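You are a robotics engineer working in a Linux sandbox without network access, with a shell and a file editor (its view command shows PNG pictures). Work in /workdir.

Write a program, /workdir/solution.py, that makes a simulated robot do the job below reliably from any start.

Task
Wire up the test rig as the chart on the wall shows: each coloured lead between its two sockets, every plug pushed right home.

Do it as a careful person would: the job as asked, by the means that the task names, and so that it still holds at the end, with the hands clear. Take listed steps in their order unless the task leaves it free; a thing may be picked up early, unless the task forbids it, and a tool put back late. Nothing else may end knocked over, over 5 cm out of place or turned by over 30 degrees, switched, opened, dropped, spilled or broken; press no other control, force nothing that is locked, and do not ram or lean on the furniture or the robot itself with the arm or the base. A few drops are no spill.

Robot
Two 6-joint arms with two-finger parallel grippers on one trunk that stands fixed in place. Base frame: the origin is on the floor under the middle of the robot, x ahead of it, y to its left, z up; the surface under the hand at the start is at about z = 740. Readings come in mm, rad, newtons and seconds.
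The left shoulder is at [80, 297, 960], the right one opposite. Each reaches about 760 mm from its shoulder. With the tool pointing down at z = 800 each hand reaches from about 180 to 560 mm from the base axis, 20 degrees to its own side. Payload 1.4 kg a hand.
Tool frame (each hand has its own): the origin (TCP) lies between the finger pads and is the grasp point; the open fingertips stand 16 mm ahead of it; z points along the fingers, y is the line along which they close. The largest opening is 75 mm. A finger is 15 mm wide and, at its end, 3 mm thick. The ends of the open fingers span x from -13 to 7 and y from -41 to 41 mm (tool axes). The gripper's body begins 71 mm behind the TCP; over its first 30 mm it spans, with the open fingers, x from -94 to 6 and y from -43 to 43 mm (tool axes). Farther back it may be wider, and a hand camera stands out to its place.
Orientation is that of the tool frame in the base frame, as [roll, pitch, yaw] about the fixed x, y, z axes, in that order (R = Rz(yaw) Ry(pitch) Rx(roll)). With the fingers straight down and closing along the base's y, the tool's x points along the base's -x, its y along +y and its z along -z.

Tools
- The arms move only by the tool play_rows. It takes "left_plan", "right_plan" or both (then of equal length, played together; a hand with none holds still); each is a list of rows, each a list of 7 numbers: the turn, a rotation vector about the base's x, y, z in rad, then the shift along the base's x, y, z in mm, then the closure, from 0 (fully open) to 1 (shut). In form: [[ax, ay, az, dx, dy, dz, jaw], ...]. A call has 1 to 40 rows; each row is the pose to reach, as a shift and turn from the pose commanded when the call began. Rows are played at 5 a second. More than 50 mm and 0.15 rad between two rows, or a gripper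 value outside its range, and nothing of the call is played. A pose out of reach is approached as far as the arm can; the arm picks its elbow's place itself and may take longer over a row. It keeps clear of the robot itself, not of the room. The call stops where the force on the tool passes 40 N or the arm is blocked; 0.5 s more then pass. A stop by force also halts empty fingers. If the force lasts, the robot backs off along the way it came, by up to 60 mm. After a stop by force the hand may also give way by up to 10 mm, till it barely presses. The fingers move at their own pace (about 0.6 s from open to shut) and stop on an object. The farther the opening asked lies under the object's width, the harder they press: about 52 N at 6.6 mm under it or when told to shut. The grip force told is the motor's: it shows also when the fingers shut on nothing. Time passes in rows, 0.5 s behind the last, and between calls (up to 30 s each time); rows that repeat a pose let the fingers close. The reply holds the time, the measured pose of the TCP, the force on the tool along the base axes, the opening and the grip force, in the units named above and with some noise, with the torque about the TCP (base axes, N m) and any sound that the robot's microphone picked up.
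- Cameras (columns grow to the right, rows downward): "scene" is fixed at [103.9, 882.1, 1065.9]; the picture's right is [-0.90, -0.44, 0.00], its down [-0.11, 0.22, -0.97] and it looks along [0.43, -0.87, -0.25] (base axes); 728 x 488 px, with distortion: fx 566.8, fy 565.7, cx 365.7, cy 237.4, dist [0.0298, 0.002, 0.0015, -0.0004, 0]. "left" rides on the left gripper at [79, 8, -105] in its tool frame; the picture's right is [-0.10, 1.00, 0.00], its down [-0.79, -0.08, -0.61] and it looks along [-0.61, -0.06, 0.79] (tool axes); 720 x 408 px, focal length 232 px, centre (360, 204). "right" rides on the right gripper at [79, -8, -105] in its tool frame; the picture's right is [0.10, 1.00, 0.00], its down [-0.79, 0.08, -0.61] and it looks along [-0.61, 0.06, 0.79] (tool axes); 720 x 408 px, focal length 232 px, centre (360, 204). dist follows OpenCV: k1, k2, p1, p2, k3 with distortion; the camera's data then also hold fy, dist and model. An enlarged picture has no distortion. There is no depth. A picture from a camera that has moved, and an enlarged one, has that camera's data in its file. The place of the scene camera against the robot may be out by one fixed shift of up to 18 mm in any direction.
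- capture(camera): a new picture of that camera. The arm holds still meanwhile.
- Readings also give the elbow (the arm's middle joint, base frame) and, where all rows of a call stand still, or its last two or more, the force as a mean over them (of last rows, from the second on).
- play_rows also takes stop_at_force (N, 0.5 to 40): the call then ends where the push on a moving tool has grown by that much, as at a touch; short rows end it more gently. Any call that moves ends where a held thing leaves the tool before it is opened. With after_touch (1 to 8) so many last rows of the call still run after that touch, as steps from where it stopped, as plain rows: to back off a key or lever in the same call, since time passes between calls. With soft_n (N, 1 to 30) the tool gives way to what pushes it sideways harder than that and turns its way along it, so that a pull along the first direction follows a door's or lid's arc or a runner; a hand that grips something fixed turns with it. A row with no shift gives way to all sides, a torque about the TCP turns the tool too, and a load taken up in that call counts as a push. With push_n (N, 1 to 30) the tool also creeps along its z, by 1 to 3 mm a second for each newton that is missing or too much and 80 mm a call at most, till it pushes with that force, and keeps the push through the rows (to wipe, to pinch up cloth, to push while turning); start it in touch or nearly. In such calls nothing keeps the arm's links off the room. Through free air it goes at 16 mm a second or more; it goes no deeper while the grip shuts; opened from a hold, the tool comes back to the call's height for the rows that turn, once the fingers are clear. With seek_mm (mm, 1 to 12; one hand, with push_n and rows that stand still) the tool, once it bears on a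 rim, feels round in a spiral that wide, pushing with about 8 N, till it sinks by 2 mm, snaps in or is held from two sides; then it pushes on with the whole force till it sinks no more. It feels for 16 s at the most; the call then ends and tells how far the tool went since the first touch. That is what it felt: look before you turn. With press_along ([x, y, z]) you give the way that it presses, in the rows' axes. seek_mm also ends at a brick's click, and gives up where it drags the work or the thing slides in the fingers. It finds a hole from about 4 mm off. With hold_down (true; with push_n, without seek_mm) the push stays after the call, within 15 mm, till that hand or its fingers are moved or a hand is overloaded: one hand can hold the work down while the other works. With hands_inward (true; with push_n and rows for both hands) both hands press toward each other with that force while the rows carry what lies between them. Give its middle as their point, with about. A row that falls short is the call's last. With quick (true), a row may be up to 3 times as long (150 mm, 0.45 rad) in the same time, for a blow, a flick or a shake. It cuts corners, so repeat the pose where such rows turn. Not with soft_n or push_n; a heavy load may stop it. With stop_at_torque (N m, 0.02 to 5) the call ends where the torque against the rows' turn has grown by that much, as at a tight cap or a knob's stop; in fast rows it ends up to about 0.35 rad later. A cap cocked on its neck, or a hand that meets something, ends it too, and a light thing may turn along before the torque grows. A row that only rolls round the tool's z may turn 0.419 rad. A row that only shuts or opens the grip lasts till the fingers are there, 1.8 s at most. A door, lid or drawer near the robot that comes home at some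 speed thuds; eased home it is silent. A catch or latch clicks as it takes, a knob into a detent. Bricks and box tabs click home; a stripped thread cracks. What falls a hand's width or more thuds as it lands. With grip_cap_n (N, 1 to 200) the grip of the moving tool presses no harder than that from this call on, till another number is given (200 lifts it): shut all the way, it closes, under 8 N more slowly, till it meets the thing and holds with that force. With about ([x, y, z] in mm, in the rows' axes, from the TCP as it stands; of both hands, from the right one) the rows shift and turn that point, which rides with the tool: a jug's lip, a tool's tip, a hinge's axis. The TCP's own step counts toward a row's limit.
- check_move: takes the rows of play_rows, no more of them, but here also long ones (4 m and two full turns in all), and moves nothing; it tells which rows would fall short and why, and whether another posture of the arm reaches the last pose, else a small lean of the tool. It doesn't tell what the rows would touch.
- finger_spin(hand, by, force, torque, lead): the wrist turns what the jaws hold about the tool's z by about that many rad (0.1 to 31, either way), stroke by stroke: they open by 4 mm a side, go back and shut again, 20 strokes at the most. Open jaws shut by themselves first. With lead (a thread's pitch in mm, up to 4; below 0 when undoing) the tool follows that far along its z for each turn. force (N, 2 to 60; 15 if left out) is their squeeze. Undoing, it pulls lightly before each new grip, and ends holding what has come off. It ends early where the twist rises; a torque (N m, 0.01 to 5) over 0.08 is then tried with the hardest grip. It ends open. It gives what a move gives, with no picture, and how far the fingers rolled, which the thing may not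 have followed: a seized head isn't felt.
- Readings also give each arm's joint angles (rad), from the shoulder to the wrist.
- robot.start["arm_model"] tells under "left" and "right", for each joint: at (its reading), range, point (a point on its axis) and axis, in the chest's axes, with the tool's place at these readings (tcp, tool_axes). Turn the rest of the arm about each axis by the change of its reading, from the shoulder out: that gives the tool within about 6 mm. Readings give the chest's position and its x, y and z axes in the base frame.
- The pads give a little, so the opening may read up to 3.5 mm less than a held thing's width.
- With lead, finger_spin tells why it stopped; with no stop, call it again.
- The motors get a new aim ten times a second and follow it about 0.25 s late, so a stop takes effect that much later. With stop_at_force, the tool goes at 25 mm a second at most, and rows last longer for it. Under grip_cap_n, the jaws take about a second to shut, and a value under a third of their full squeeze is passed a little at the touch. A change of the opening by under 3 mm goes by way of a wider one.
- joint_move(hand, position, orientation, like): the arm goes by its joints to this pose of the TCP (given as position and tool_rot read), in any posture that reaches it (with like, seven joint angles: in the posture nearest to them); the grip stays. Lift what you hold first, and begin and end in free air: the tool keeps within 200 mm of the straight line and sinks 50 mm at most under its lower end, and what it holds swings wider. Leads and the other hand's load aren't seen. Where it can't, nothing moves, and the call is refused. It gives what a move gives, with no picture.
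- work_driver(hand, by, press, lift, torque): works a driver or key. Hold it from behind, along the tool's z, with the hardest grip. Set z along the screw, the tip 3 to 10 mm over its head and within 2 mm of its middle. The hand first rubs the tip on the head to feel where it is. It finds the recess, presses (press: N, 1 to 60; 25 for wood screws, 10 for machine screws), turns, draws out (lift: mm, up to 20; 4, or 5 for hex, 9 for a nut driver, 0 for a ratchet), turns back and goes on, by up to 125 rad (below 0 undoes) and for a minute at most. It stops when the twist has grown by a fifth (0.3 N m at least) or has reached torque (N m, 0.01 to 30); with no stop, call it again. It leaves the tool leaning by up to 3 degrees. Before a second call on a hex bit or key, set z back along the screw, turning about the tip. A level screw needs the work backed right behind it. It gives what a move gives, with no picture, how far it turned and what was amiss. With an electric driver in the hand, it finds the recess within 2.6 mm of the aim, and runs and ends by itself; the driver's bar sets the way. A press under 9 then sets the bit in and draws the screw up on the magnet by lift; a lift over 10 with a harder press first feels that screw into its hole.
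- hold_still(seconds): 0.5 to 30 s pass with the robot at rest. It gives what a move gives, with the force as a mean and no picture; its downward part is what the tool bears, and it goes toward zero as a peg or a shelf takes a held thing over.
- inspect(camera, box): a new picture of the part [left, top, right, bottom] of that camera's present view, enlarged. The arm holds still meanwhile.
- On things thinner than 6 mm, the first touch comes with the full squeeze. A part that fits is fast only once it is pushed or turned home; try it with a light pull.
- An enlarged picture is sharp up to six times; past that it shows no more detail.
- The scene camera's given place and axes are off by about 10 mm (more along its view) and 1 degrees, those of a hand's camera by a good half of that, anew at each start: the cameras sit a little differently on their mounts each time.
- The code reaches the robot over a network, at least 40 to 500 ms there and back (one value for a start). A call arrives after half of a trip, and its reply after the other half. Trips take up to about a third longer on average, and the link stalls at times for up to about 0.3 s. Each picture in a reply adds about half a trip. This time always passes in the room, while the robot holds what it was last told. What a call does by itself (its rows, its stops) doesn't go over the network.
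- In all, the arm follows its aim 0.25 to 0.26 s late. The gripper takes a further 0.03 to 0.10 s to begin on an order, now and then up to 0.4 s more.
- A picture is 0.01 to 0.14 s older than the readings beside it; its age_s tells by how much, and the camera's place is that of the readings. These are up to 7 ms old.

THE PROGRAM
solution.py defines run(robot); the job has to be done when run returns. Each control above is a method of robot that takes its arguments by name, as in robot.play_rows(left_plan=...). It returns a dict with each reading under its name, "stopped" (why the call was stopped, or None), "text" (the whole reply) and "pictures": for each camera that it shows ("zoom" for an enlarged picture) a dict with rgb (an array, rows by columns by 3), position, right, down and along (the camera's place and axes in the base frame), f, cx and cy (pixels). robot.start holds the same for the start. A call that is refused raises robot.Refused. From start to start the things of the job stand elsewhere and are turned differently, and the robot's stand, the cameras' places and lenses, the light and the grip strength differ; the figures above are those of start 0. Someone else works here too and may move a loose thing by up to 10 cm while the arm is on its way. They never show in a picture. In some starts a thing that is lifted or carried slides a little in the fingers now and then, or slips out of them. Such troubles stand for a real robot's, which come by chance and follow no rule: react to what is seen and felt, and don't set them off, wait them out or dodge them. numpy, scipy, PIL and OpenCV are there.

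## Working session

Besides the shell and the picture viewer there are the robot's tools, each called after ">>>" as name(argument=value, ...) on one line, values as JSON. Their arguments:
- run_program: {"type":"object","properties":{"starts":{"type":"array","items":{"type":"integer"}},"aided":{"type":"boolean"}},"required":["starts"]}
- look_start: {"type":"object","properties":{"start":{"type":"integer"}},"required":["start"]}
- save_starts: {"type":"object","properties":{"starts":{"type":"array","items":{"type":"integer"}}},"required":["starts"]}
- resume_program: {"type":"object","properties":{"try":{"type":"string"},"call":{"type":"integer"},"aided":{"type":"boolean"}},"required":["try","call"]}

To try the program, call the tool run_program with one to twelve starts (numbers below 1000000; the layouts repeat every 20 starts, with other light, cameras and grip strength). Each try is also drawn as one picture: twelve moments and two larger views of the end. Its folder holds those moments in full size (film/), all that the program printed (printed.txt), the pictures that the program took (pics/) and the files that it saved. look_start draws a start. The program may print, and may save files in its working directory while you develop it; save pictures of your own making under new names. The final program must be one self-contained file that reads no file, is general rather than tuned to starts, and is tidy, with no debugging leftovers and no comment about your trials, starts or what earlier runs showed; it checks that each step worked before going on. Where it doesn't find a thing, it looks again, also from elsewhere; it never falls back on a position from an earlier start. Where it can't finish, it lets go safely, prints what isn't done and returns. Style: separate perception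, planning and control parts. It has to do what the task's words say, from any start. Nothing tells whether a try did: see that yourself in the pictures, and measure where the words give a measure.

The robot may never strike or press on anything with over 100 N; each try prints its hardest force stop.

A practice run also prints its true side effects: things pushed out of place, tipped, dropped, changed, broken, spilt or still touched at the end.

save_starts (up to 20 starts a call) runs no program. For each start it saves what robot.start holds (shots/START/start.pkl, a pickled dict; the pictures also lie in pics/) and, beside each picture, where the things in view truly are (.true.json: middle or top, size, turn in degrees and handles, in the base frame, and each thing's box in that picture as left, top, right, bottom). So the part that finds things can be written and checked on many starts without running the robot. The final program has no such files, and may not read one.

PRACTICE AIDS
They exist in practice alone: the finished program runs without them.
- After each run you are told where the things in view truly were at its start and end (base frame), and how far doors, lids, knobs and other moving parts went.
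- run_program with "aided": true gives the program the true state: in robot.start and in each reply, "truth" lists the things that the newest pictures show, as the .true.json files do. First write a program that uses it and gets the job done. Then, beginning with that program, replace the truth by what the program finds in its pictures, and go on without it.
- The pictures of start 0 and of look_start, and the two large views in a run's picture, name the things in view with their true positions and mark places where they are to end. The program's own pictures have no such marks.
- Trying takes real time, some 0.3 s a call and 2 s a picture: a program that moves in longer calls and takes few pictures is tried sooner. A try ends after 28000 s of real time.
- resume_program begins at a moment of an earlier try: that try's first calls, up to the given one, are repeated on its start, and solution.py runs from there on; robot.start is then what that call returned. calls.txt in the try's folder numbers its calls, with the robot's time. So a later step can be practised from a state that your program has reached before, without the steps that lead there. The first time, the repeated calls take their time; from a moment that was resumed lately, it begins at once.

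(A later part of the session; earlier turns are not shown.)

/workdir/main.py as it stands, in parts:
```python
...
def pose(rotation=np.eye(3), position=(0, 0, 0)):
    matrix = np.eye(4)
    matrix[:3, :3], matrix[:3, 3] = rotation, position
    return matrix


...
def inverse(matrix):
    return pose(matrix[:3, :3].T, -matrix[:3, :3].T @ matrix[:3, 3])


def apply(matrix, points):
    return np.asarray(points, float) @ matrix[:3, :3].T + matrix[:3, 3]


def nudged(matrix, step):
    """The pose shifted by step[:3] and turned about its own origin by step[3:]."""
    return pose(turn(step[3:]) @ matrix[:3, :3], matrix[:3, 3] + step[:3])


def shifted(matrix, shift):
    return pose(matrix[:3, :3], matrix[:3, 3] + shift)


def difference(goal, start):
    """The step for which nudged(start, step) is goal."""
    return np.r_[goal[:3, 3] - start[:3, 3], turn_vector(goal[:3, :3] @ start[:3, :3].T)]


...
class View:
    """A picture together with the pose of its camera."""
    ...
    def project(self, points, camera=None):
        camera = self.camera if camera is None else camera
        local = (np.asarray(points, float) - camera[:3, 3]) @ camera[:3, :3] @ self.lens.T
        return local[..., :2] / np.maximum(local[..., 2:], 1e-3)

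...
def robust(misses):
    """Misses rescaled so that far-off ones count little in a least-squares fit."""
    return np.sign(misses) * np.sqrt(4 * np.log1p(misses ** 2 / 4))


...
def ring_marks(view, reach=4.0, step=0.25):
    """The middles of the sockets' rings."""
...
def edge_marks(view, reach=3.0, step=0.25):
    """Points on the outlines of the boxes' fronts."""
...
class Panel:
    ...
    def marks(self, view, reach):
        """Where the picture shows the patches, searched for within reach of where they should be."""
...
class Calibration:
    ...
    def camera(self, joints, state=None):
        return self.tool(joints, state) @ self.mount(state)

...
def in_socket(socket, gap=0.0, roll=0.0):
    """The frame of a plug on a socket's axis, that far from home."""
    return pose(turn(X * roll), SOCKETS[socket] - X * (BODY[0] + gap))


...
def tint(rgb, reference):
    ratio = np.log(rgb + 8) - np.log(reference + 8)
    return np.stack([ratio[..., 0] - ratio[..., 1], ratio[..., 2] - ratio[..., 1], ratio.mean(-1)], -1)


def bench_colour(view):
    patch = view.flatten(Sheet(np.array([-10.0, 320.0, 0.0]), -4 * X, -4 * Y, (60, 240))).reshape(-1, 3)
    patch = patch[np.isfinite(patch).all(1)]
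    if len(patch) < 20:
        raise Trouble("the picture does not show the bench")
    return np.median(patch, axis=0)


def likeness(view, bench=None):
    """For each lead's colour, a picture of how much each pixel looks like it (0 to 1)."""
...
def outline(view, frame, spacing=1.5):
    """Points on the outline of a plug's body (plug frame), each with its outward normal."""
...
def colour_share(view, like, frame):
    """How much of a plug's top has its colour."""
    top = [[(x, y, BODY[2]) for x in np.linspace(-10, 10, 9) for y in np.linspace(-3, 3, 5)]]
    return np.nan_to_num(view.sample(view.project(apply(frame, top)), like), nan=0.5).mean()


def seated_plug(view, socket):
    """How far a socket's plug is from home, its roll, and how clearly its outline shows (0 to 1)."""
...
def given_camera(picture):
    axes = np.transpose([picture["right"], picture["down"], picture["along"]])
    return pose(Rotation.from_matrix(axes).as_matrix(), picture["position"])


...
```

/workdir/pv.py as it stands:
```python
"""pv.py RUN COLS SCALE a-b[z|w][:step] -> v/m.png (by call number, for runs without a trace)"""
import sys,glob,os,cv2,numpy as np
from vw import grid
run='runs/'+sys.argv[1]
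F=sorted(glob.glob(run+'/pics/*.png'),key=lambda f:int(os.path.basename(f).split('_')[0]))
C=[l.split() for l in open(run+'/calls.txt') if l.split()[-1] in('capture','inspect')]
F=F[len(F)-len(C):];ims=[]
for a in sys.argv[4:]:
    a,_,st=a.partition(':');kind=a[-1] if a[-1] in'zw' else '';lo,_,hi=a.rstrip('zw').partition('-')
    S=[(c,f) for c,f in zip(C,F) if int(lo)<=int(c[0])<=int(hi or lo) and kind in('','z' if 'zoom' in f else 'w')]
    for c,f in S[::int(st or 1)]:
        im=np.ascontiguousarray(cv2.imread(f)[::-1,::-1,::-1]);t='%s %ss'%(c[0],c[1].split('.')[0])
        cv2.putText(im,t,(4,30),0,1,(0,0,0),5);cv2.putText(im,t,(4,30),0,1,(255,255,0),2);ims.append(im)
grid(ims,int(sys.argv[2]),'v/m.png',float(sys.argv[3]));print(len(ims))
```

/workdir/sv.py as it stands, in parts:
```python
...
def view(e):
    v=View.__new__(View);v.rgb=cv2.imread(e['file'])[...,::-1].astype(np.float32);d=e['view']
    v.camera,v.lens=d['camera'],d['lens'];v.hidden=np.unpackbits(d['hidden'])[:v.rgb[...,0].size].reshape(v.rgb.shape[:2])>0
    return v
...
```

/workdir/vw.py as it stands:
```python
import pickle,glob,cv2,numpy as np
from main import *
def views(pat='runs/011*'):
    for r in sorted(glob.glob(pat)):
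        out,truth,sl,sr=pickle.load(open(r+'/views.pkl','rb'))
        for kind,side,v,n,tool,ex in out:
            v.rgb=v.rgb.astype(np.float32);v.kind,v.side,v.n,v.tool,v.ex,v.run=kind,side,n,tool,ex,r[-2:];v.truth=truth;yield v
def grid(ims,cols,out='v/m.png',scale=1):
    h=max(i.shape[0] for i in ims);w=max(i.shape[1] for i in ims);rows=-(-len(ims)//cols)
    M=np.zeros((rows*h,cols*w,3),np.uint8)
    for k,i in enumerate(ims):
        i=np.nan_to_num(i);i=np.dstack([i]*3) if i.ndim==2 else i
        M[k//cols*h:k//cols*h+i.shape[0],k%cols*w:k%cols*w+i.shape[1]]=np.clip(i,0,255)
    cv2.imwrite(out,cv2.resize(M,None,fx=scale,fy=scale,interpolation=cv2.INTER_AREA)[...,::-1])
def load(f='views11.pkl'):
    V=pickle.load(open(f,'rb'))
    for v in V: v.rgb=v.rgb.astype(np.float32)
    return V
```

View /workdir/v/m.png

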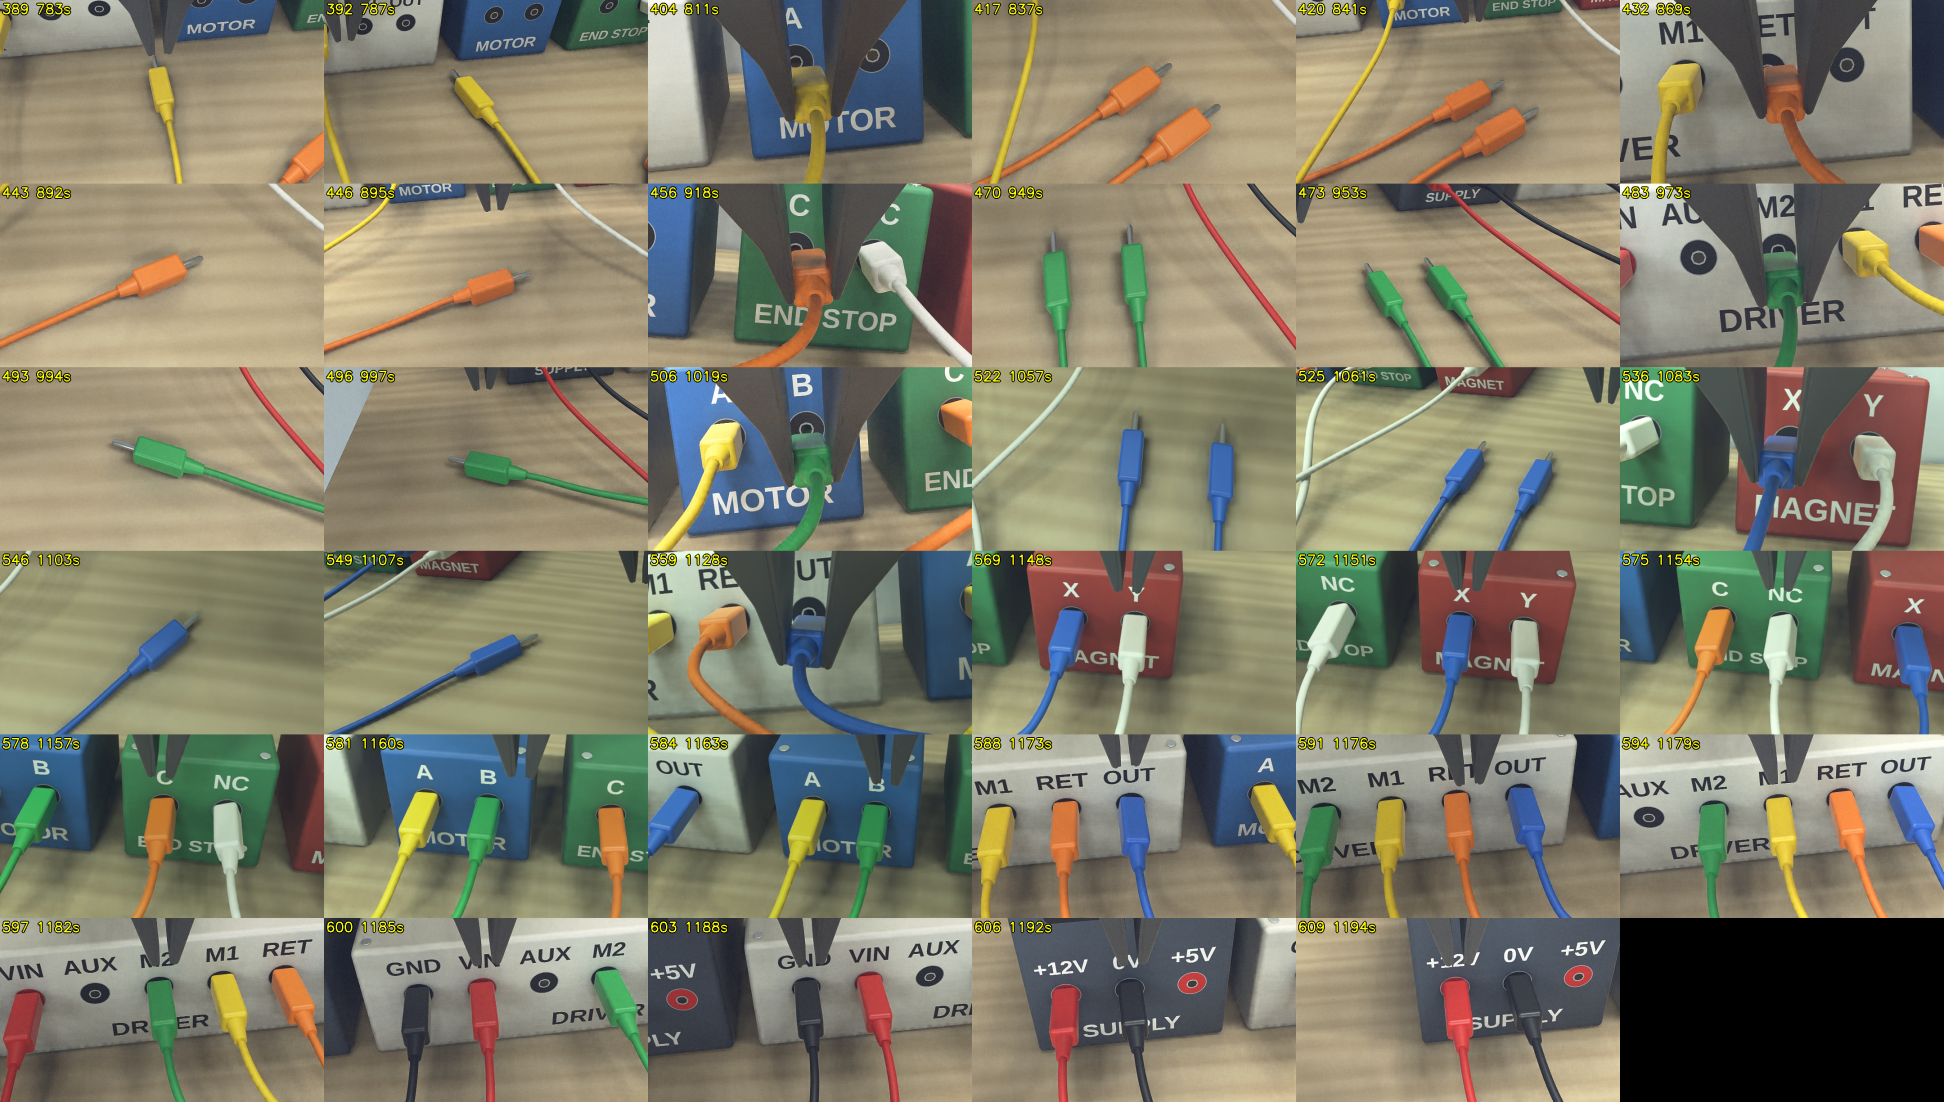

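```bash
cd /workdir && cat > t25.py <<'E'
import sys,glob,os,json,cv2,numpy as np
from main import *
from vw import grid
run='runs/027_start215'
F=sorted(glob.glob(run+'/pics/*.png'),key=lambda f:int(os.path.basename(f).split('_')[0]))
C=[l.split() for l in open(run+'/calls.txt') if l.split()[-1] in('capture','inspect')]
F=dict(zip([int(c[0]) for c in C],F[len(F)-len(C):]))
def V(n):
    p=json.load(open(F[n][:-3]+'json'));p['rgb']=cv2.imread(F[n])[...,::-1]
    v=View(p,inverse(pose(position=(550,188,740)))@given_camera(p));return v
ims=[]
for n in(575,591):
    w,z=V(n-1),V(n);b=bench_colour(w);L=likeness(z,b);print(n,b)
    m=max(('orange','red','yellow'),key=lambda c:L[c].sum())
    ims+=[w.rgb[::-1,::-1],z.rgb[::-1,::-1],np.dstack([L['red'],L['orange'],L['yellow']])[::-1,::-1]*255]
    for y,x in((230,360),(200,360)): print(z.rgb[y,x],tint(z.rgb[y,x],b).round(2))
grid(ims,3,'v/m.png',0.8)
E
python3 t25.py; cat runs/02[45]*/trace.txt | grep INSPECT | awk '{print $4,$12}' | sort -k2n | head -12 | xargs
```

```text
575 [158.51953 156.69531 118.     ]
[217. 239. 214.] [-0.1   0.16  0.42]
[217. 238. 214.] [-0.1   0.17  0.42]
591 [171.44336 155.0625  123.36719]
[197. 109.  52.] [ 0.47 -0.45 -0.33]
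[198. 110.  56.] [ 0.46 -0.4  -0.3 ]
1 0.63 1 0.66 1 0.67 3 0.68 1 0.69 1 0.69 1 0.71 1 0.71 1 0.74 3 0.74 1 0.77 1 0.78
```

View /workdir/v/m.png

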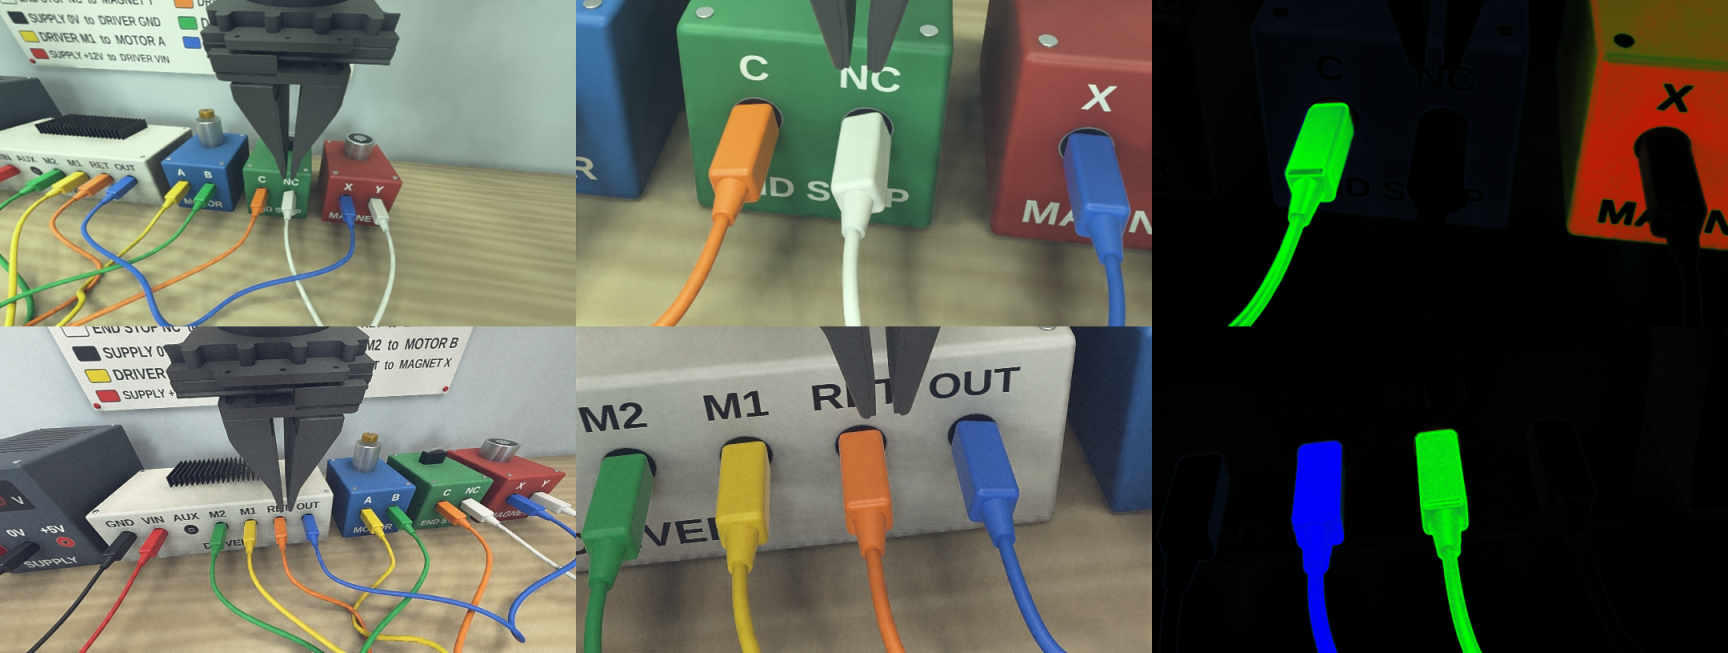

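```bash
cd /workdir && cat >> t25.py <<'E'
def fit_camera(view, marks, expected, shift_spread, turn_spread):
    spread = np.repeat([shift_spread, turn_spread], 3)
    def misses(step): return np.r_[robust(marks.misses(view, nudged(expected, step * spread))), step]
    view.camera = nudged(expected, least_squares(misses, difference(view.camera, expected) / spread, method="lm", max_nfev=200).x * spread)
ims=[]
for n,s in((578,12),(591,8),(575,13)):
    w,z=V(n-1),V(n);e=w.camera.copy();best=[]
    for dy in range(-24,25,8):
      for dz in range(-24,25,8):
        w.camera=shifted(e,(0,dy,dz))
        try:
            for reach in(6,4,3,2): m=edge_marks(w,reach)+ring_marks(w);fit_camera(w,m,e,15,.06)
        except Exception as x: continue
        best.append(((np.abs(m.misses(w))<1).sum(),w.camera))
    k,cam=max(best,key=lambda b:b[0]);w.camera=z.camera=cam
    g,r,q=seated_plug(z,s);print(n,k,difference(cam,e).round(2),g,np.degrees(r),q,colour_share(z,likeness(z,bench_colour(w))['orange' if s!=13 else 'white'],in_socket(s,g,r)))
    im=z.rgb.copy()
    for p in z.project(apply(in_socket(s,g,r),outline(z,in_socket(s,g,r))[0])): cv2.circle(im,tuple(p.round().astype(int).tolist()),1,(0,0,255),-1)
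    ims+=[w.rgb[::-1,::-1],im[::-1,::-1]]
grid(ims,2,'v/m.png',1)
E
python3 t25.py | tail -3; python3 pv.py 027_start215 1 1 0-1 >/dev/null 2>&1; python3 t25.py >/dev/null
```

```text
578 95 [ 2.17 -5.65  3.18  0.02  0.01 -0.01] -1.0 0.0 0.6908863 0.66817564
591 102 [-0.79  1.32  1.63 -0.01  0.02 -0.  ] -1.0 -25.0 0.3966414 0.73497015
575 94 [-0.76  2.73  4.89 -0.01  0.01 -0.03] -1.0 -14.999999999999998 0.70558906 0.932655
```

View /workdir/v/m.png

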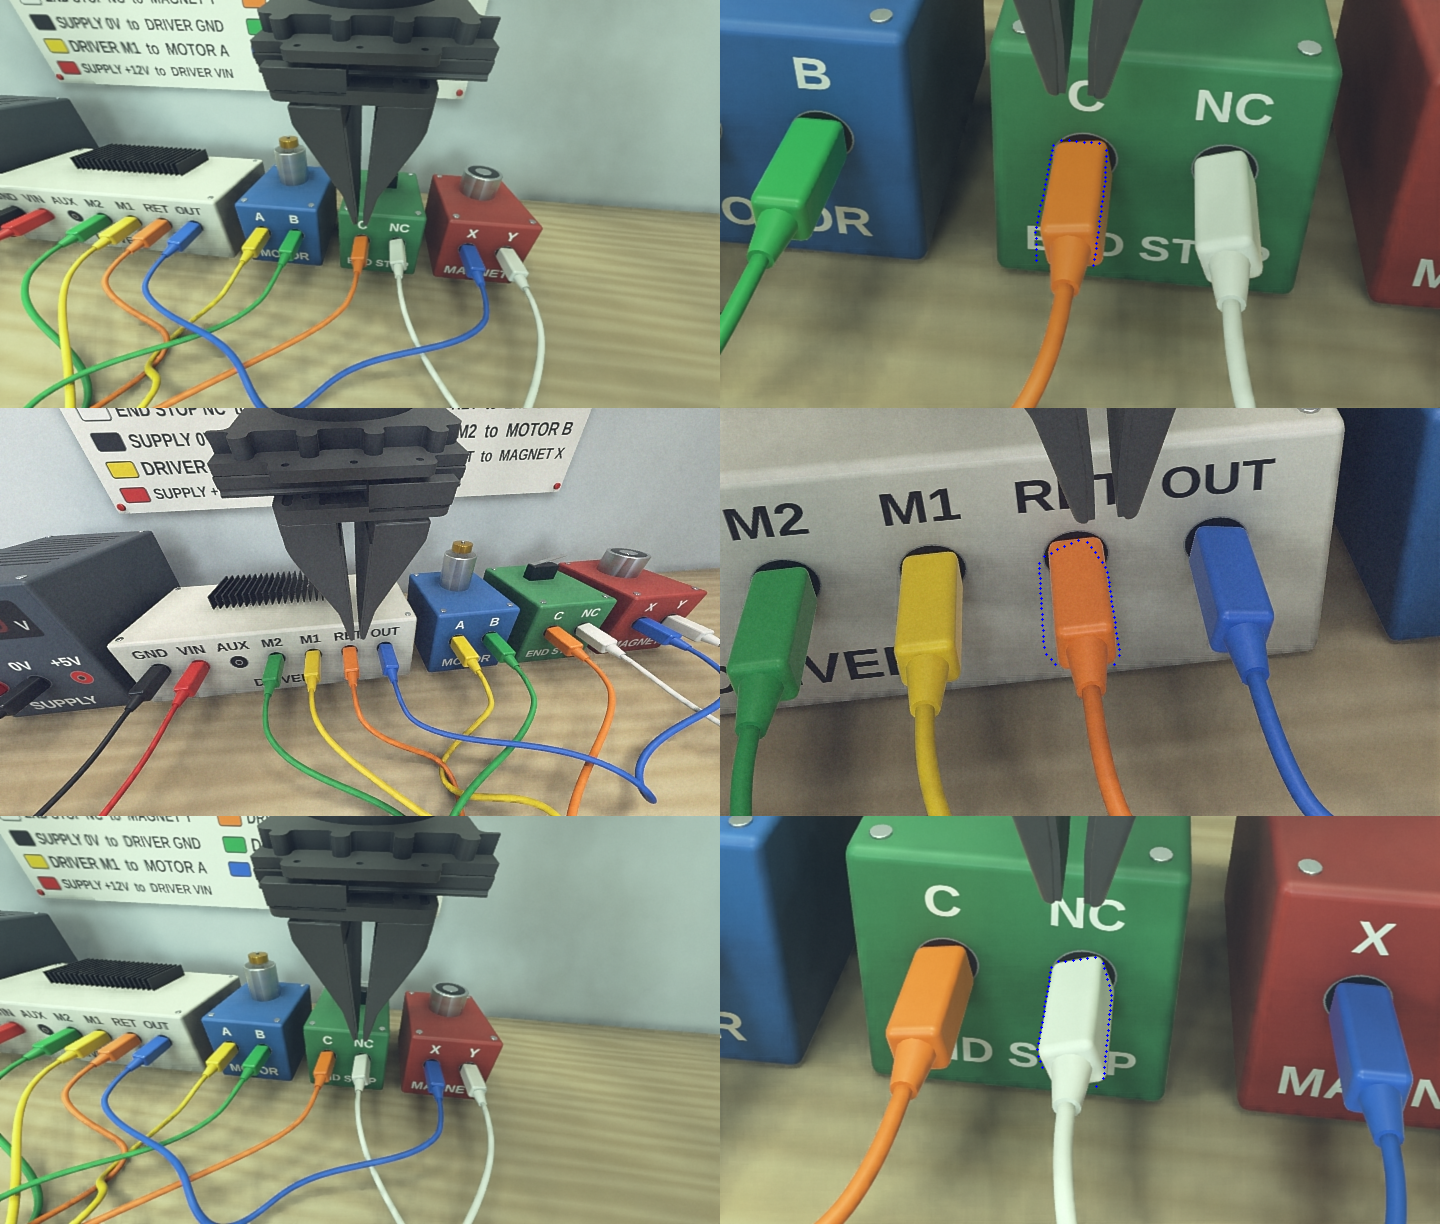

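```bash
cd /workdir; ls; wc -l src/*.py solution.py; md5sum solution.py main.py; cat build.sh; cat ed.py
```

```text
__pycache__
an1.py
an10.py
an11.py
an2.py
an3.py
an4.py
an5.py
an6.py
an7.py
an8.py
an9.py
bak
build.sh
data.py
dead.py
dev.py
devlib.py
ed.py
exp.py
fin.py
fit1.py
kin.py
lay.py
leads.pkl
main.py
mkviews.py
mont.py
mv.py
pics
poses.pkl
pv.py
rp.py
runs
shots
show.py
solution.py
src
start0
stat.sh
stub.py
sv.py
t1.py
t10.py
t11.py
t12.py
t13.py
t14.py
t15.py
t16.py
t17.py
t18.py
t19.py
t2.py
t20.py
t21.py
t22.py
t23.py
t24.py
t25.py
t3.py
t4.py
t5.py
t6.py
t7.py
t8.py
t9.py
tr.sh
v
views11.pkl
vw.py
    89 src/a_base.py
   252 src/b_rig.py
   170 src/c_hand.py
   212 src/d_plugs.py
   161 src/e_held.py
    58 src/f_chart.py
   282 src/g_plan.py
   222 src/h_arm.py
    74 src/k_job.py
   482 src/m_job.py
  2002 solution.py
  4004 total
27542f4b7f51da9d3edbe531ba60ec71  solution.py
27542f4b7f51da9d3edbe531ba60ec71  main.py
#!/bin/sh
cd /workdir; cat src/[a-z]_*.py > main.py
def sub(f,a,b):
    f='src/'+f+'.py';s=open(f).read();assert s.count(a)==1,(f,a,s.count(a));open(f,'w').write(s.replace(a,b))
def between(f,a,b,new):
    f='src/'+f+'.py';s=open(f).read();i=s.index(a);j=s.index(b,i) if b else len(s);open(f,'w').write(s[:i]+new+s[j:])
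```

```bash
cd /workdir; cat src/m_job.py; cat src/k_job.py
```

```text
# ----------------------------------------------------------------------------------------------
# Control: the job
# ----------------------------------------------------------------------------------------------

@dataclass
class Load:
    """A plug in the hand: as it lay before, and its frame in the tool's."""
    plug: Plug
    held: np.ndarray


def attempt(step):
    """Take a step. Returns whether it tells that it is done; None if it runs into trouble or a fit fails."""
    try:
        return bool(step())
    except (Trouble, ValueError) as trouble:
        print("Setback:", trouble)
        return None


class Job:
    HOME_GAP = 2.3                               # a plug that looks farther out is pushed again
    MOST_SETBACKS = 80                           # tries in vain, after which the job is given up
    SWELL = np.array([0.3, 0.6, 0.8, 0.95, 1, 1, 1, 0.6, 0.2, 0, 0])      # a push's force, row by row
    FEELERS = [(0, 0), (0, 2), (0, -2), (2, 0), (-2, 0), (0, 4), (0, -4), (2, 2.5), (-2, 2.5), (0, 6)]

    def __init__(self, robot):
        self.arms = [Arm(robot, side) for side in ("left", "right")]
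        self.busy = None                         # the one arm that is over the bench
        self.load, self.setbacks = None, 0
        self.panel, self.bench = Panel(), Bench()
        self.wiring = {}                         # colour -> its two sockets
        self.plugged = set()                     # the sockets that have their plugs

    def open_sockets(self, colour):
        return [socket for socket in self.wiring[colour] if socket not in self.plugged]

    def loops(self):
        return [pair for colour, pair in self.wiring.items() if not self.open_sockets(colour)]

    # -- getting about --

    def travel(self, arm, goal):
        """Go to a goal by way of a height that clears all leads. Empty fingers close, to catch none."""
        self.use(arm)
        here = arm.tool
        step = difference(goal, here)
        near = np.linalg.norm(step[:2]) < 40 and np.linalg.norm(step[3:]) < 0.7
        ways = [] if near else [at_height(end, TRAVEL_HEIGHT) for end in (here, goal) if end[2, 3] < TRAVEL_HEIGHT]
        arm.move(*ways, goal, opening=None if self.load else IDLE_OPENING)

    def park(self, arm):
        rest = arm.from_base(hand_pose((330, 500 * arm.outward, 970), 0, np.radians(15)))
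        arm.move(at_height(arm.tool, max(arm.tool[2, 3], 180)), rest)

    def use(self, arm):
        if self.busy not in (None, arm):
            self.park(self.busy)
        self.busy = arm

    def arm_for(self, place):
        return min(self.arms, key=lambda arm: strain(arm, place) - 120 * (arm is self.busy))

    # -- looking --

    def look(self, arm):
        view = arm.snap()
        locate(arm, view, self.panel)
        return view

    def look_down(self, arm, position, colours):
        """Look at the bench under the hand, for the loose plugs of these colours."""
        self.travel(arm, within_reach(arm, hand_pose(position, 0, np.radians(8))))
        self.bench.note(self.look(arm), {colour: len(self.open_sockets(colour)) for colour in colours})

    def overview(self, y, colours, x=-140.0):
        self.look_down(self.arm_for((x, y, 0)), (x, y, 190), colours)

    def search(self, colour):
        """Look over the bench until a loose plug of this colour is found."""
        here = self.busy.tool[1, 3]
        for x in (-140, -250, -60):
            for y in sorted((230, 60, -110, -280, -450), key=lambda y: abs(y - here)):
                self.overview(y, [colour], x)
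                if self.bench.lying[colour]:
                    return
        self.bench.doubts[colour].clear()
        raise Trouble(f"no loose {colour} plug is to be seen")

    def read_wiring(self, arm):
        for x, y, z, tilt in ((-70, -40, 350, 70), (-120, 0, 370, 72), (-60, -80, 330, 78)):
            self.travel(arm, within_reach(arm, hand_pose((x, y, z), 0, np.radians(tilt))))
            wiring = read_chart(arm.zoom([(140, 230, 350), (140, -380, 350)], 360))
            if wiring:
                self.wiring = wiring
                return
        raise Trouble("the chart can't be read")

    def examine(self, arm, plug):
        """Look at a plug from above and from the side. Returns it as it really lies, or None."""
        colour = plug.colour
        self.look_down(arm, (min(plug.place[0] + 10, -40), plug.place[1], TRAVEL_HEIGHT), [colour])
        near = [seen for seen in self.bench.lying[colour] if seen is not plug and plug.distance(seen.place) < 60]
        if near:
            plug = min(near, key=lambda seen: plug.distance(seen.place))
            views = [arm.zoom(plug.place, 200)]
            self.travel(arm, side_view(arm, plug))
            self.look(arm)
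            views.append(arm.zoom([plug.place, plug.place + 35 * unit(views[0].eye - plug.place)], 260))
            frame, share = plug_in_space([(view, likeness(view)[colour]) for view in views], plug.frame)
            seated = any(np.linalg.norm((frame - in_socket(socket))[:3, 3]) < 15 for socket in self.plugged)
            if share > 0.42 and not seated:
                return Plug(colour, frame, plug.score)
        self.bench.doubt(plug)
        return None

    def inspect(self, colour, socket):
        """Look at a socket from above: how far its plug is from home, or None if it has none."""
        arm = self.arm_for(SOCKETS[socket])
        goal = within_reach(arm, hand_pose((-45, SOCKETS[socket, 1], TRAVEL_HEIGHT), 0, np.radians(18)))
        self.travel(arm, goal)
        bench = bench_colour(self.look(arm))
        view = arm.zoom(in_socket(socket)[:3, 3], 180)
        gap, roll, clearness = seated_plug(view, socket)
        share = colour_share(view, likeness(view, bench)[colour], in_socket(socket, gap, roll))
        return gap if clearness > 0.45 and share > 0.3 else None

    # -- handling a plug --

    def hover(self, arm, goal, opening):
        """Come down with closed fingers, which part any leads in the way, and open them above a goal."""
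        self.travel(arm, shifted(goal, (HOVER_HEIGHT + 15) * Z))
        arm.settle(shifted(goal, HOVER_HEIGHT * Z), -Z, FINGERTIP * Z, 1.5)
        arm.grip(opening)

    def sink(self, arm, goal):
        """Go straight down to a goal's height, and press on a little if the hand stays short of it."""
        for beyond in (0.0, 3.0):
            arm.move(at_height(arm.tool, goal[2, 3] + 0.3 - beyond), pace=5, touching=True)
            if arm.tool[2, 3] < goal[2, 3] + 5:
                return

    def straddle(self, arm, plug, hold, opening):
        """Bring the fingers down on either side of a plug. Returns its frame in the tool's, or None."""
        self.hover(arm, plug.frame @ hold, opening)
        view = self.look(arm)
        frame = slid_to_fit(view, likeness(view)[plug.colour], plug.frame, Y, np.arange(-4, 6.1, 2))
        room = opening / 2 - BODY[1]
        if abs(apply(inverse(frame) @ arm.tool, FINGERTIP * Z)[1]) > 0.4 * room:
            arm.settle(shifted(frame @ hold, HOVER_HEIGHT * Z), -Z, FINGERTIP * Z, 0.3 * room)
        self.sink(arm, frame @ hold)
        held = centred(inverse(arm.tool) @ frame)
        along, _, above = (inverse(held) - hold)[:3, 3]
        if -5 < along < 8 and above < 6:
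            return held
        arm.move(shifted(arm.tool, HOVER_HEIGHT * Z), pace=10, touching=True)
        return None

    def pick(self, arm, plug, hold):
        """Grasp a plug. Returns the opening at which the fingers stopped; `load` tells if they have it."""
        for opening in (PICK_OPENING, TIGHT_OPENING):
            held = self.straddle(arm, plug, hold, opening)
            if held is not None:
                arm.grip(0)
                if PLUG_WIDTHS[0] < arm.opening < PLUG_WIDTHS[1]:
                    self.load, arm.heard_snap = Load(plug, held), False
                break
        width = arm.opening
        if not self.load:
            self.release(arm)
        return width

    def draw_out(self, plug):
        """Pinch a plug's cable lightly, and draw the plug away from what keeps the fingers off it."""
        arm, goal, pull = cable_hold(self.arms, plug, self.bench, self.plugged)
        self.hover(arm, goal, TIGHT_OPENING - 2)
        self.sink(arm, goal)
        arm.grip(IDLE_OPENING)
        arm.move(shifted(arm.tool, pull + 5 * Z), pace=10, touching=True)
        self.release(arm)

    def release(self, arm):
        """Open the fingers and lift them off the plug; no cable may stay between them."""
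        arm.grip(max(RELEASE_OPENING, arm.opening + 4))
        self.load = None
        across = arm.tool[:3, 1]
        low = shifted(arm.tool, 16 * unit(Z - across * across[2]))
        for opening, higher in ((45, 0), (65, 25), (65, 55)):
            arm.move(low, pace=10, touching=True)
            arm.move(at_height(low, max(low[2, 3] + 20, TRAVEL_HEIGHT - 10) + higher), pace=20, opening=opening)
            arm.grip(IDLE_OPENING)
            if arm.squeeze < 3:
                return
        arm.grip(FULL_OPENING)
        raise Trouble("a lead keeps hanging between the fingers")

    def check_load(self, arm):
        if arm.opening < PLUG_WIDTHS[0]:
            raise Trouble(f"the {self.load.plug.colour} plug slipped out of the fingers")

    def lay_down(self, arm, spot):
        goal = spot @ inverse(self.load.held)
        self.travel(arm, shifted(goal, 15 * Z))
        self.check_load(arm)
        arm.move(shifted(goal, 0.5 * Z), pace=5, touching=True)
        colour = self.load.plug.colour
        self.bench.lying[colour].insert(0, Plug(colour, spot))
        self.release(arm)

    def insert(self, arm, socket):
        """Bring the plug in the hand to a socket, feel for the hole and push it home."""
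        expected = self.load.held
        seat = seat_for(arm, socket, inverse(expected), self.plugged)
        if seat is None:
            raise Trouble(f"the {arm.side} arm does not reach {SOCKET_NAMES[socket]} with this hold")
        self.travel(arm, shifted(seat, -(PIN_LENGTH + 20) * X) @ inverse(expected))
        self.check_load(arm)
        arm.approach(shifted(seat, -(PIN_LENGTH + 10) * X) @ inverse(expected), X)
        self.look(arm)
        frame = arm.tool @ expected
        seen = inverse(arm.tool) @ held_plug(arm.zoom(frame[:3, 3], 160), frame)
        agree = np.linalg.norm(apply(seen, PIN_TIP) - apply(expected, PIN_TIP)) < 2
        longer = 0.0                             # how much farther than thought the pin stands out
        for (across, upward), held in itertools.product(self.FEELERS, [seen] if agree else [seen, expected]):
            held = held @ pose(position=X * longer)
            depth = self.feel(arm, seat @ pose(position=(0, across, upward)) @ inverse(held), apply(held, PIN_TIP))
            if depth > 4.0 or arm.heard_snap:
                depth = self.push_home(arm, apply(held, PIN_TIP))
                if arm.heard_snap or depth > 11.0:
                    self.plugged.add(socket)
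                    self.release(arm)
                    return
            self.check_load(arm)
            longer -= 0.6 * min(depth, 3.0)
        raise Trouble(f"the {self.load.plug.colour} plug does not find {SOCKET_NAMES[socket]}")

    def feel(self, arm, home, tip):
        """Push the pin gently toward the tool pose `home`. Returns how deep its tip got."""
        self.back_off(arm, tip, 3.0)
        arm.settle(shifted(home, -(PIN_LENGTH + 4) * X), X, tip, 0.8)
        way = 6.0 - apply(arm.tool, tip)[0]
        shares, forces = [0.15, 0.3, 0.45, 0.6, 0.75, 0.9, 1, 1, 1, 1, 1], [0, 0, 0, 2, 4, 6, 8, 8, 8, 4, 0]
        arm.push([shifted(arm.tool, share * way * X) for share in shares], forces, tip)
        if np.linalg.norm((apply(arm.tool, tip) - apply(home, tip))[1:]) > 8:
            raise Trouble(f"the {self.load.plug.colour} plug swerves off its way")
        return apply(arm.tool, tip)[0]

    def back_off(self, arm, tip, gap):
        """Draw the pin straight back until its tip is that far before the sockets."""
        way = apply(arm.tool, tip)[0] + gap
        if way > 1:
            arm.move(shifted(arm.tool, -min(way, 30) * X), pace=8, touching=True)

    def push_home(self, arm, tip):
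        """Push harder and harder until the plug snaps in. Returns how deep its tip got."""
        for force in (18.0, 24.0, 30.0):
            rest = max(0.0, PIN_LENGTH - apply(arm.tool, tip)[0])
            arm.push([shifted(arm.tool, X * rest * min(1, k / 5)) for k in range(1, 12)], force * self.SWELL, tip)
            if arm.heard_snap:
                break
        return apply(arm.tool, tip)[0]

    def pull_out(self, arm, tip):
        """Pull harder and harder until the plug leaves its socket. Returns whether it did."""
        for force in (12.0, 20.0, 28.0):
            arm.push([shifted(arm.tool, -X * min(k, 6)) for k in range(11)], -force * self.SWELL, tip)
            if apply(arm.tool, tip)[0] < 4:
                self.back_off(arm, tip, 15.0)
                return True
        return False

    def take_seated(self, colour, socket, gap):
        """Grasp the plug in a socket. Returns the arm; `load` tells if it has the plug."""
        hold = grasp(TILTS[0])
        for arm in sorted(self.arms, key=lambda arm: strain(arm, SOCKETS[socket])):
            seat = seat_for(arm, socket, hold, self.plugged)
            if seat is not None:
                if self.pick(arm, Plug(colour, shifted(seat, -gap * X)), hold) < PLUG_WIDTHS[0]:
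                    self.plugged.discard(socket)
                return arm
        raise Trouble(f"no arm reaches the plug in {SOCKET_NAMES[socket]}")

    def put_back(self, arm):
        """Lay the plug in the hand on a free spot near where it came from."""
        y, held = self.load.plug.place[1], self.load.held
        self.back_off(arm, apply(held, PIN_TIP), 15.0)
        for spot in free_spots(arm, y, y, self.loops(), self.bench):
            if can_pick(arm, spot, inverse(held), self.plugged):
                self.lay_down(arm, spot)
                return

    def recover(self):
        """After a trouble: put down what the hand holds, and get clear."""
        arm = self.busy
        for _ in range(2):
            if self.load and arm.opening > PLUG_WIDTHS[0]:
                attempt(lambda: self.put_back(arm))
        if not arm.command_known and arm.tool[0, 3] < -100:
            attempt(lambda: arm.move(shifted(arm.tool, 25 * (X + Z)), touching=True))
        if self.load or arm.tool[2, 3] < 60 or not arm.command_known:
            attempt(lambda: self.release(arm))

    # -- the steps of the job --

    def persist(self, step, patience):
        """Repeat a step until it tells that it is done. A try in vain costs one patience, a trouble two."""
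        while patience > 0:
            done = attempt(step)
            if done:
                return True
            if done is None:
                self.recover()
                patience -= 1
            patience -= 1
            self.setbacks += 1
        return False

    def fetch(self, plug, plan):
        """Examine a plug and run the errand that `plan` has for it. Returns whether that was done."""
        errand = plan(plug)
        plug = self.examine(errand.arm if errand else self.arm_for(plug.place), plug)
        if plug is None:
            return False
        errand = plan(plug)
        if errand is None:
            self.bench.doubt(plug)
        elif self.pick(errand.arm, plug, errand.hold) < PLUG_WIDTHS[0]:
            self.bench.doubt(plug)
            raise Trouble(f"the fingers missed the {plug.colour} plug")
        if not self.load:
            self.draw_out(plug)
            return False
        self.bench.forget(plug)
        self.bench.doubts[plug.colour].clear()
        if errand.socket is None:
            self.lay_down(errand.arm, errand.spot)
        else:
            self.insert(errand.arm, errand.socket)
            if not errand.arm.heard_snap:
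                self.persist(lambda: self.make_sure(plug.colour, errand.socket), 4)
        return True

    def lay_end(self, colour, side, y, tolerance, loops):
        """Lay a lead's plug on one side (1 left, -1 right) near y, beside these loops. Returns whether it lies so."""
        if not self.bench.lying[colour]:
            self.search(colour)
        plug = max(self.bench.lying[colour], key=lambda plug: side * plug.place[1])
        if abs(plug.place[1] - y) < tolerance and clearance(plug.place[1], loops) >= LOOP_MARGIN:
            return True
        laid = self.fetch(plug, lambda plug: laying_errand(self.arms, plug, y, loops, self.bench, self.plugged))
        self.look_down(self.busy, (-110, (2 * y + plug.place[1]) / 3, 160), [colour])
        return laid

    def lay_aside(self, colour, y, loops):
        """Lay a lead around this y, the nearer plug first so that its cable does not cross."""
        way = 1 if y > self.places(colour).mean() else -1
        for tolerance, side in itertools.product((35.0, np.inf), (way, -way)):
            self.persist(lambda: self.lay_end(colour, side, y + side * Schedule.PLUGS[1], tolerance, loops), 5)

    def advance(self, colour, wary):
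        """Bring one of a lead's plugs to a socket or nearer to it. Returns whether that was done.

        wary: leave a second plug alone if it hangs in the air, since other leads hold it there.
        """
        sockets = self.open_sockets(colour)
        if not sockets:
            return True
        if not self.bench.lying[colour]:
            self.search(colour)
        chosen, socket = first_end(self.bench.lying[colour], sockets)

        def plan(plug):
            if wary and len(sockets) == 1 and plug.place[2] > 16:
                raise Trouble(f"the {colour} plug hangs among other leads")
            return socket_errand(self.arms, plug, socket, self.loops(), self.bench, self.plugged)

        return self.fetch(chosen, plan)

    def lift_out(self, colour):
        """Unplug a lead's one seated plug, lift the lead clear of any that it is caught in, and plug it in again."""
        if len(self.open_sockets(colour)) != 1:
            return True
        socket, other = sorted(self.wiring[colour], key=lambda socket: socket not in self.plugged)
        arm = self.take_seated(colour, socket, 0.0)
        if not self.load:
            return False
        if not self.pull_out(arm, apply(self.load.held, PIN_TIP)):
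            self.release(arm)
            return False
        self.plugged.discard(socket)
        spot, way = lifting_way(arm, *SOCKETS[[socket, other], 1], self.loops(), self.bench)
        self.bench.lying[colour] = [Plug(colour, spot)]
        self.bench.doubts[colour].clear()
        arm.move(at_height(arm.tool, TRAVEL_HEIGHT), way[0], pace=25, touching=True)
        arm.move(*way[1:], pace=15)
        self.insert(arm, socket)
        return True

    def wire(self, colour):
        """Bring both plugs of a lead to their sockets."""
        wary = True
        for _ in range(8):
            if not self.persist(lambda: self.advance(colour, wary), 3):
                self.persist(lambda: self.lift_out(colour), 2)
                wary = not wary

    def make_sure(self, colour, socket):
        """Look whether a socket's plug is home; if it stands out, push it in again."""
        gap = self.inspect(colour, socket)
        if gap is None:
            self.plugged.discard(socket)
        if gap is None or gap < self.HOME_GAP:
            return True
        arm = self.take_seated(colour, socket, gap)
        if self.load:
            self.push_home(arm, apply(self.load.held, PIN_TIP))
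            self.release(arm)
        return socket not in self.plugged

    def places(self, colour):
        """The ys of a lead's loose plugs, or a guess."""
        ys = [plug.place[1] for plug in self.bench.lying[colour]]
        return np.array(ys or [SOCKETS[self.wiring[colour], 1].mean()])

    def schedule(self, colours):
        lying = {colour: self.places(colour) for colour in colours}
        return Schedule(self.wiring, lying, inverse(self.busy.calibration.rig())[1, 3])

    def next_lead(self, left):
        """Clear the place for the next of the leads that are left, and wire it. Returns its colour."""
        attempt(lambda: self.overview(SOCKETS[self.wiring[self.schedule(left).order[0]], 1].mean(), left))
        schedule = self.schedule(left)
        colour = schedule.order[0]
        for other, y in schedule.first_moves():
            loops = self.loops() + [self.wiring[c] for c in schedule.order[:schedule.order.index(other)]]
            self.lay_aside(other, y, loops)
        self.wire(colour)
        return colour

    def prepare(self):
        """Calibrate both arms, read the chart and see where the leads lie."""
        left, right = self.arms
        self.use(left)
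        survey(left, self.panel, 210)
        self.park(right)
        self.read_wiring(left)
        self.look_down(left, (-140, 120, 190), COLOURS)
        self.use(right)
        survey(right, self.panel, min(-90, apply(left.calibration.rig(), (0, -220, 0))[1]))
        self.look_down(right, (-140, -260, 190), COLOURS)
        return True

    def check_all(self):
        """Make sure of every plug. Returns the sockets whose plugs could not be seen to be home."""
        colours = {socket: colour for colour, pair in self.wiring.items() for socket in pair}
        sure = {socket for socket in sorted(self.plugged, reverse=self.busy.outward < 0)
                if self.persist(lambda: self.make_sure(colours[socket], socket), 5)}
        return sorted(set(colours) - (sure & self.plugged))

    def wire_all(self):
        """Returns the sockets that are left without their plug pushed home."""
        for _ in range(3):
            left = [colour for colour in COLOURS if self.open_sockets(colour)]
            while left and self.setbacks < self.MOST_SETBACKS:
                left.remove(self.next_lead(left))
            missing = self.check_all()
            if not missing or self.setbacks >= self.MOST_SETBACKS:
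                break
        return missing

    def run(self):
        if not self.persist(self.prepare, 6):
            print("Not done: no lead is wired, as the rig or its chart could not be made out.")
        elif missing := self.wire_all():
            print("Not done: no plug is seen to be home in", ", ".join(SOCKET_NAMES[socket] for socket in missing))
        else:
            print("All leads are wired.")
        self.persist(lambda: self.park(self.busy) or True, 4)


def run(robot):
    Job(robot).run()
# ----------------------------------------------------------------------------------------------
# Control: getting to know the place
# ----------------------------------------------------------------------------------------------

def calibrate_camera(arm):
    """Find how the hand's camera sits on its mount, from the fingertips before unlike backgrounds."""
    views = []
    for x, y, z, tilt in ((300, 280, 950, 0), (400, 240, 930, 55), (330, 200, 930, -5), (380, 330, 980, 70),
                          (300, 380, 900, 10)):
        arm.move(arm.from_base(hand_pose((x, y * arm.outward, z), 0, np.radians(tilt))), opening=FULL_OPENING)
        view = arm.snap((240, 130, 480, 266))
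        view.camera, view.hidden[:] = arm.calibration.given_mount, False
        views.append(view)
        marks = fingertip_marks(views) if len(views) > 1 else None
        if marks:
            arm.calibration.take_fingertips(view, marks)
            return
    raise Trouble(f"the {arm.side} camera does not show its fingertips")


def locate(arm, view, panel, keep=True):
    """Put a picture's camera right by the print on the rig. Returns whether that worked."""
    expected = view.camera
    for reach in (15.0, 3.0):
        marks = panel.marks(view, reach)
        if len(marks.points) < 8:
            view.camera = expected
            return False
        arm.calibration.take_rig(view, marks, keep and reach < 5)
    return True


def locate_by_shape(arm, view, panel):
    """Fit a picture's camera to the rings and edges; if they fit, remember the print."""
    arm.calibration.take_rig(view, ring_marks(view), keep=False)
    rings = ring_marks(view)
    marks = rings + edge_marks(view)
    arm.calibration.take_rig(view, marks, keep=False)
    shown = np.isfinite(view.sample(view.project(SOCKETS[:, None] + np.outer((-14, 0, 14), Y)))).all((1, 2)).sum()
    if (np.abs(rings.misses(view)) < 3).sum() / 2 < max(5, 0.75 * shown):
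        return False
    arm.calibration.take_rig(view, marks)
    panel.learn(view)
    return True


def find_rig(arm, panel, middle):
    """Find the rig, looking first from before this y of the base frame."""
    calibration = arm.calibration
    for x, aside, z, tilt in ((370, 0, 890, 32), (350, -80, 870, 36), (330, 70, 900, 30), (400, -40, 850, 38)):
        arm.move(arm.from_base(hand_pose((x, middle + aside * arm.outward, z), 0, np.radians(tilt))))
        view, state = arm.snap(), calibration.state.copy()
        view.camera = calibration.rig() @ view.camera
        marks = find_socket_row(view)
        if marks:
            calibration.state[1] = np.median(view.hit(marks.pixels, 0, state[0])[:, 1] - marks.points[:, 1])
            calibration.take_rig(view, marks, keep=False)
            if locate_by_shape(arm, view, panel):
                return
        calibration.state = state
    raise Trouble(f"the {arm.side} camera does not find the rig")


def survey(arm, panel, middle):
    """Calibrate an arm on the rig, and learn the print on its half from close by."""
    calibrate_camera(arm)
    find_rig(arm, panel, middle)
    for y, z in ((170, 110), (0, 80)) if arm.outward > 0 else ((-340, 110), (-200, 80)):
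        arm.move(within_reach(arm, hand_pose((-90, y, z), 0, np.radians(36))))
        view = arm.snap()
        locate(arm, view, panel, keep=False)
        locate_by_shape(arm, view, panel)
```

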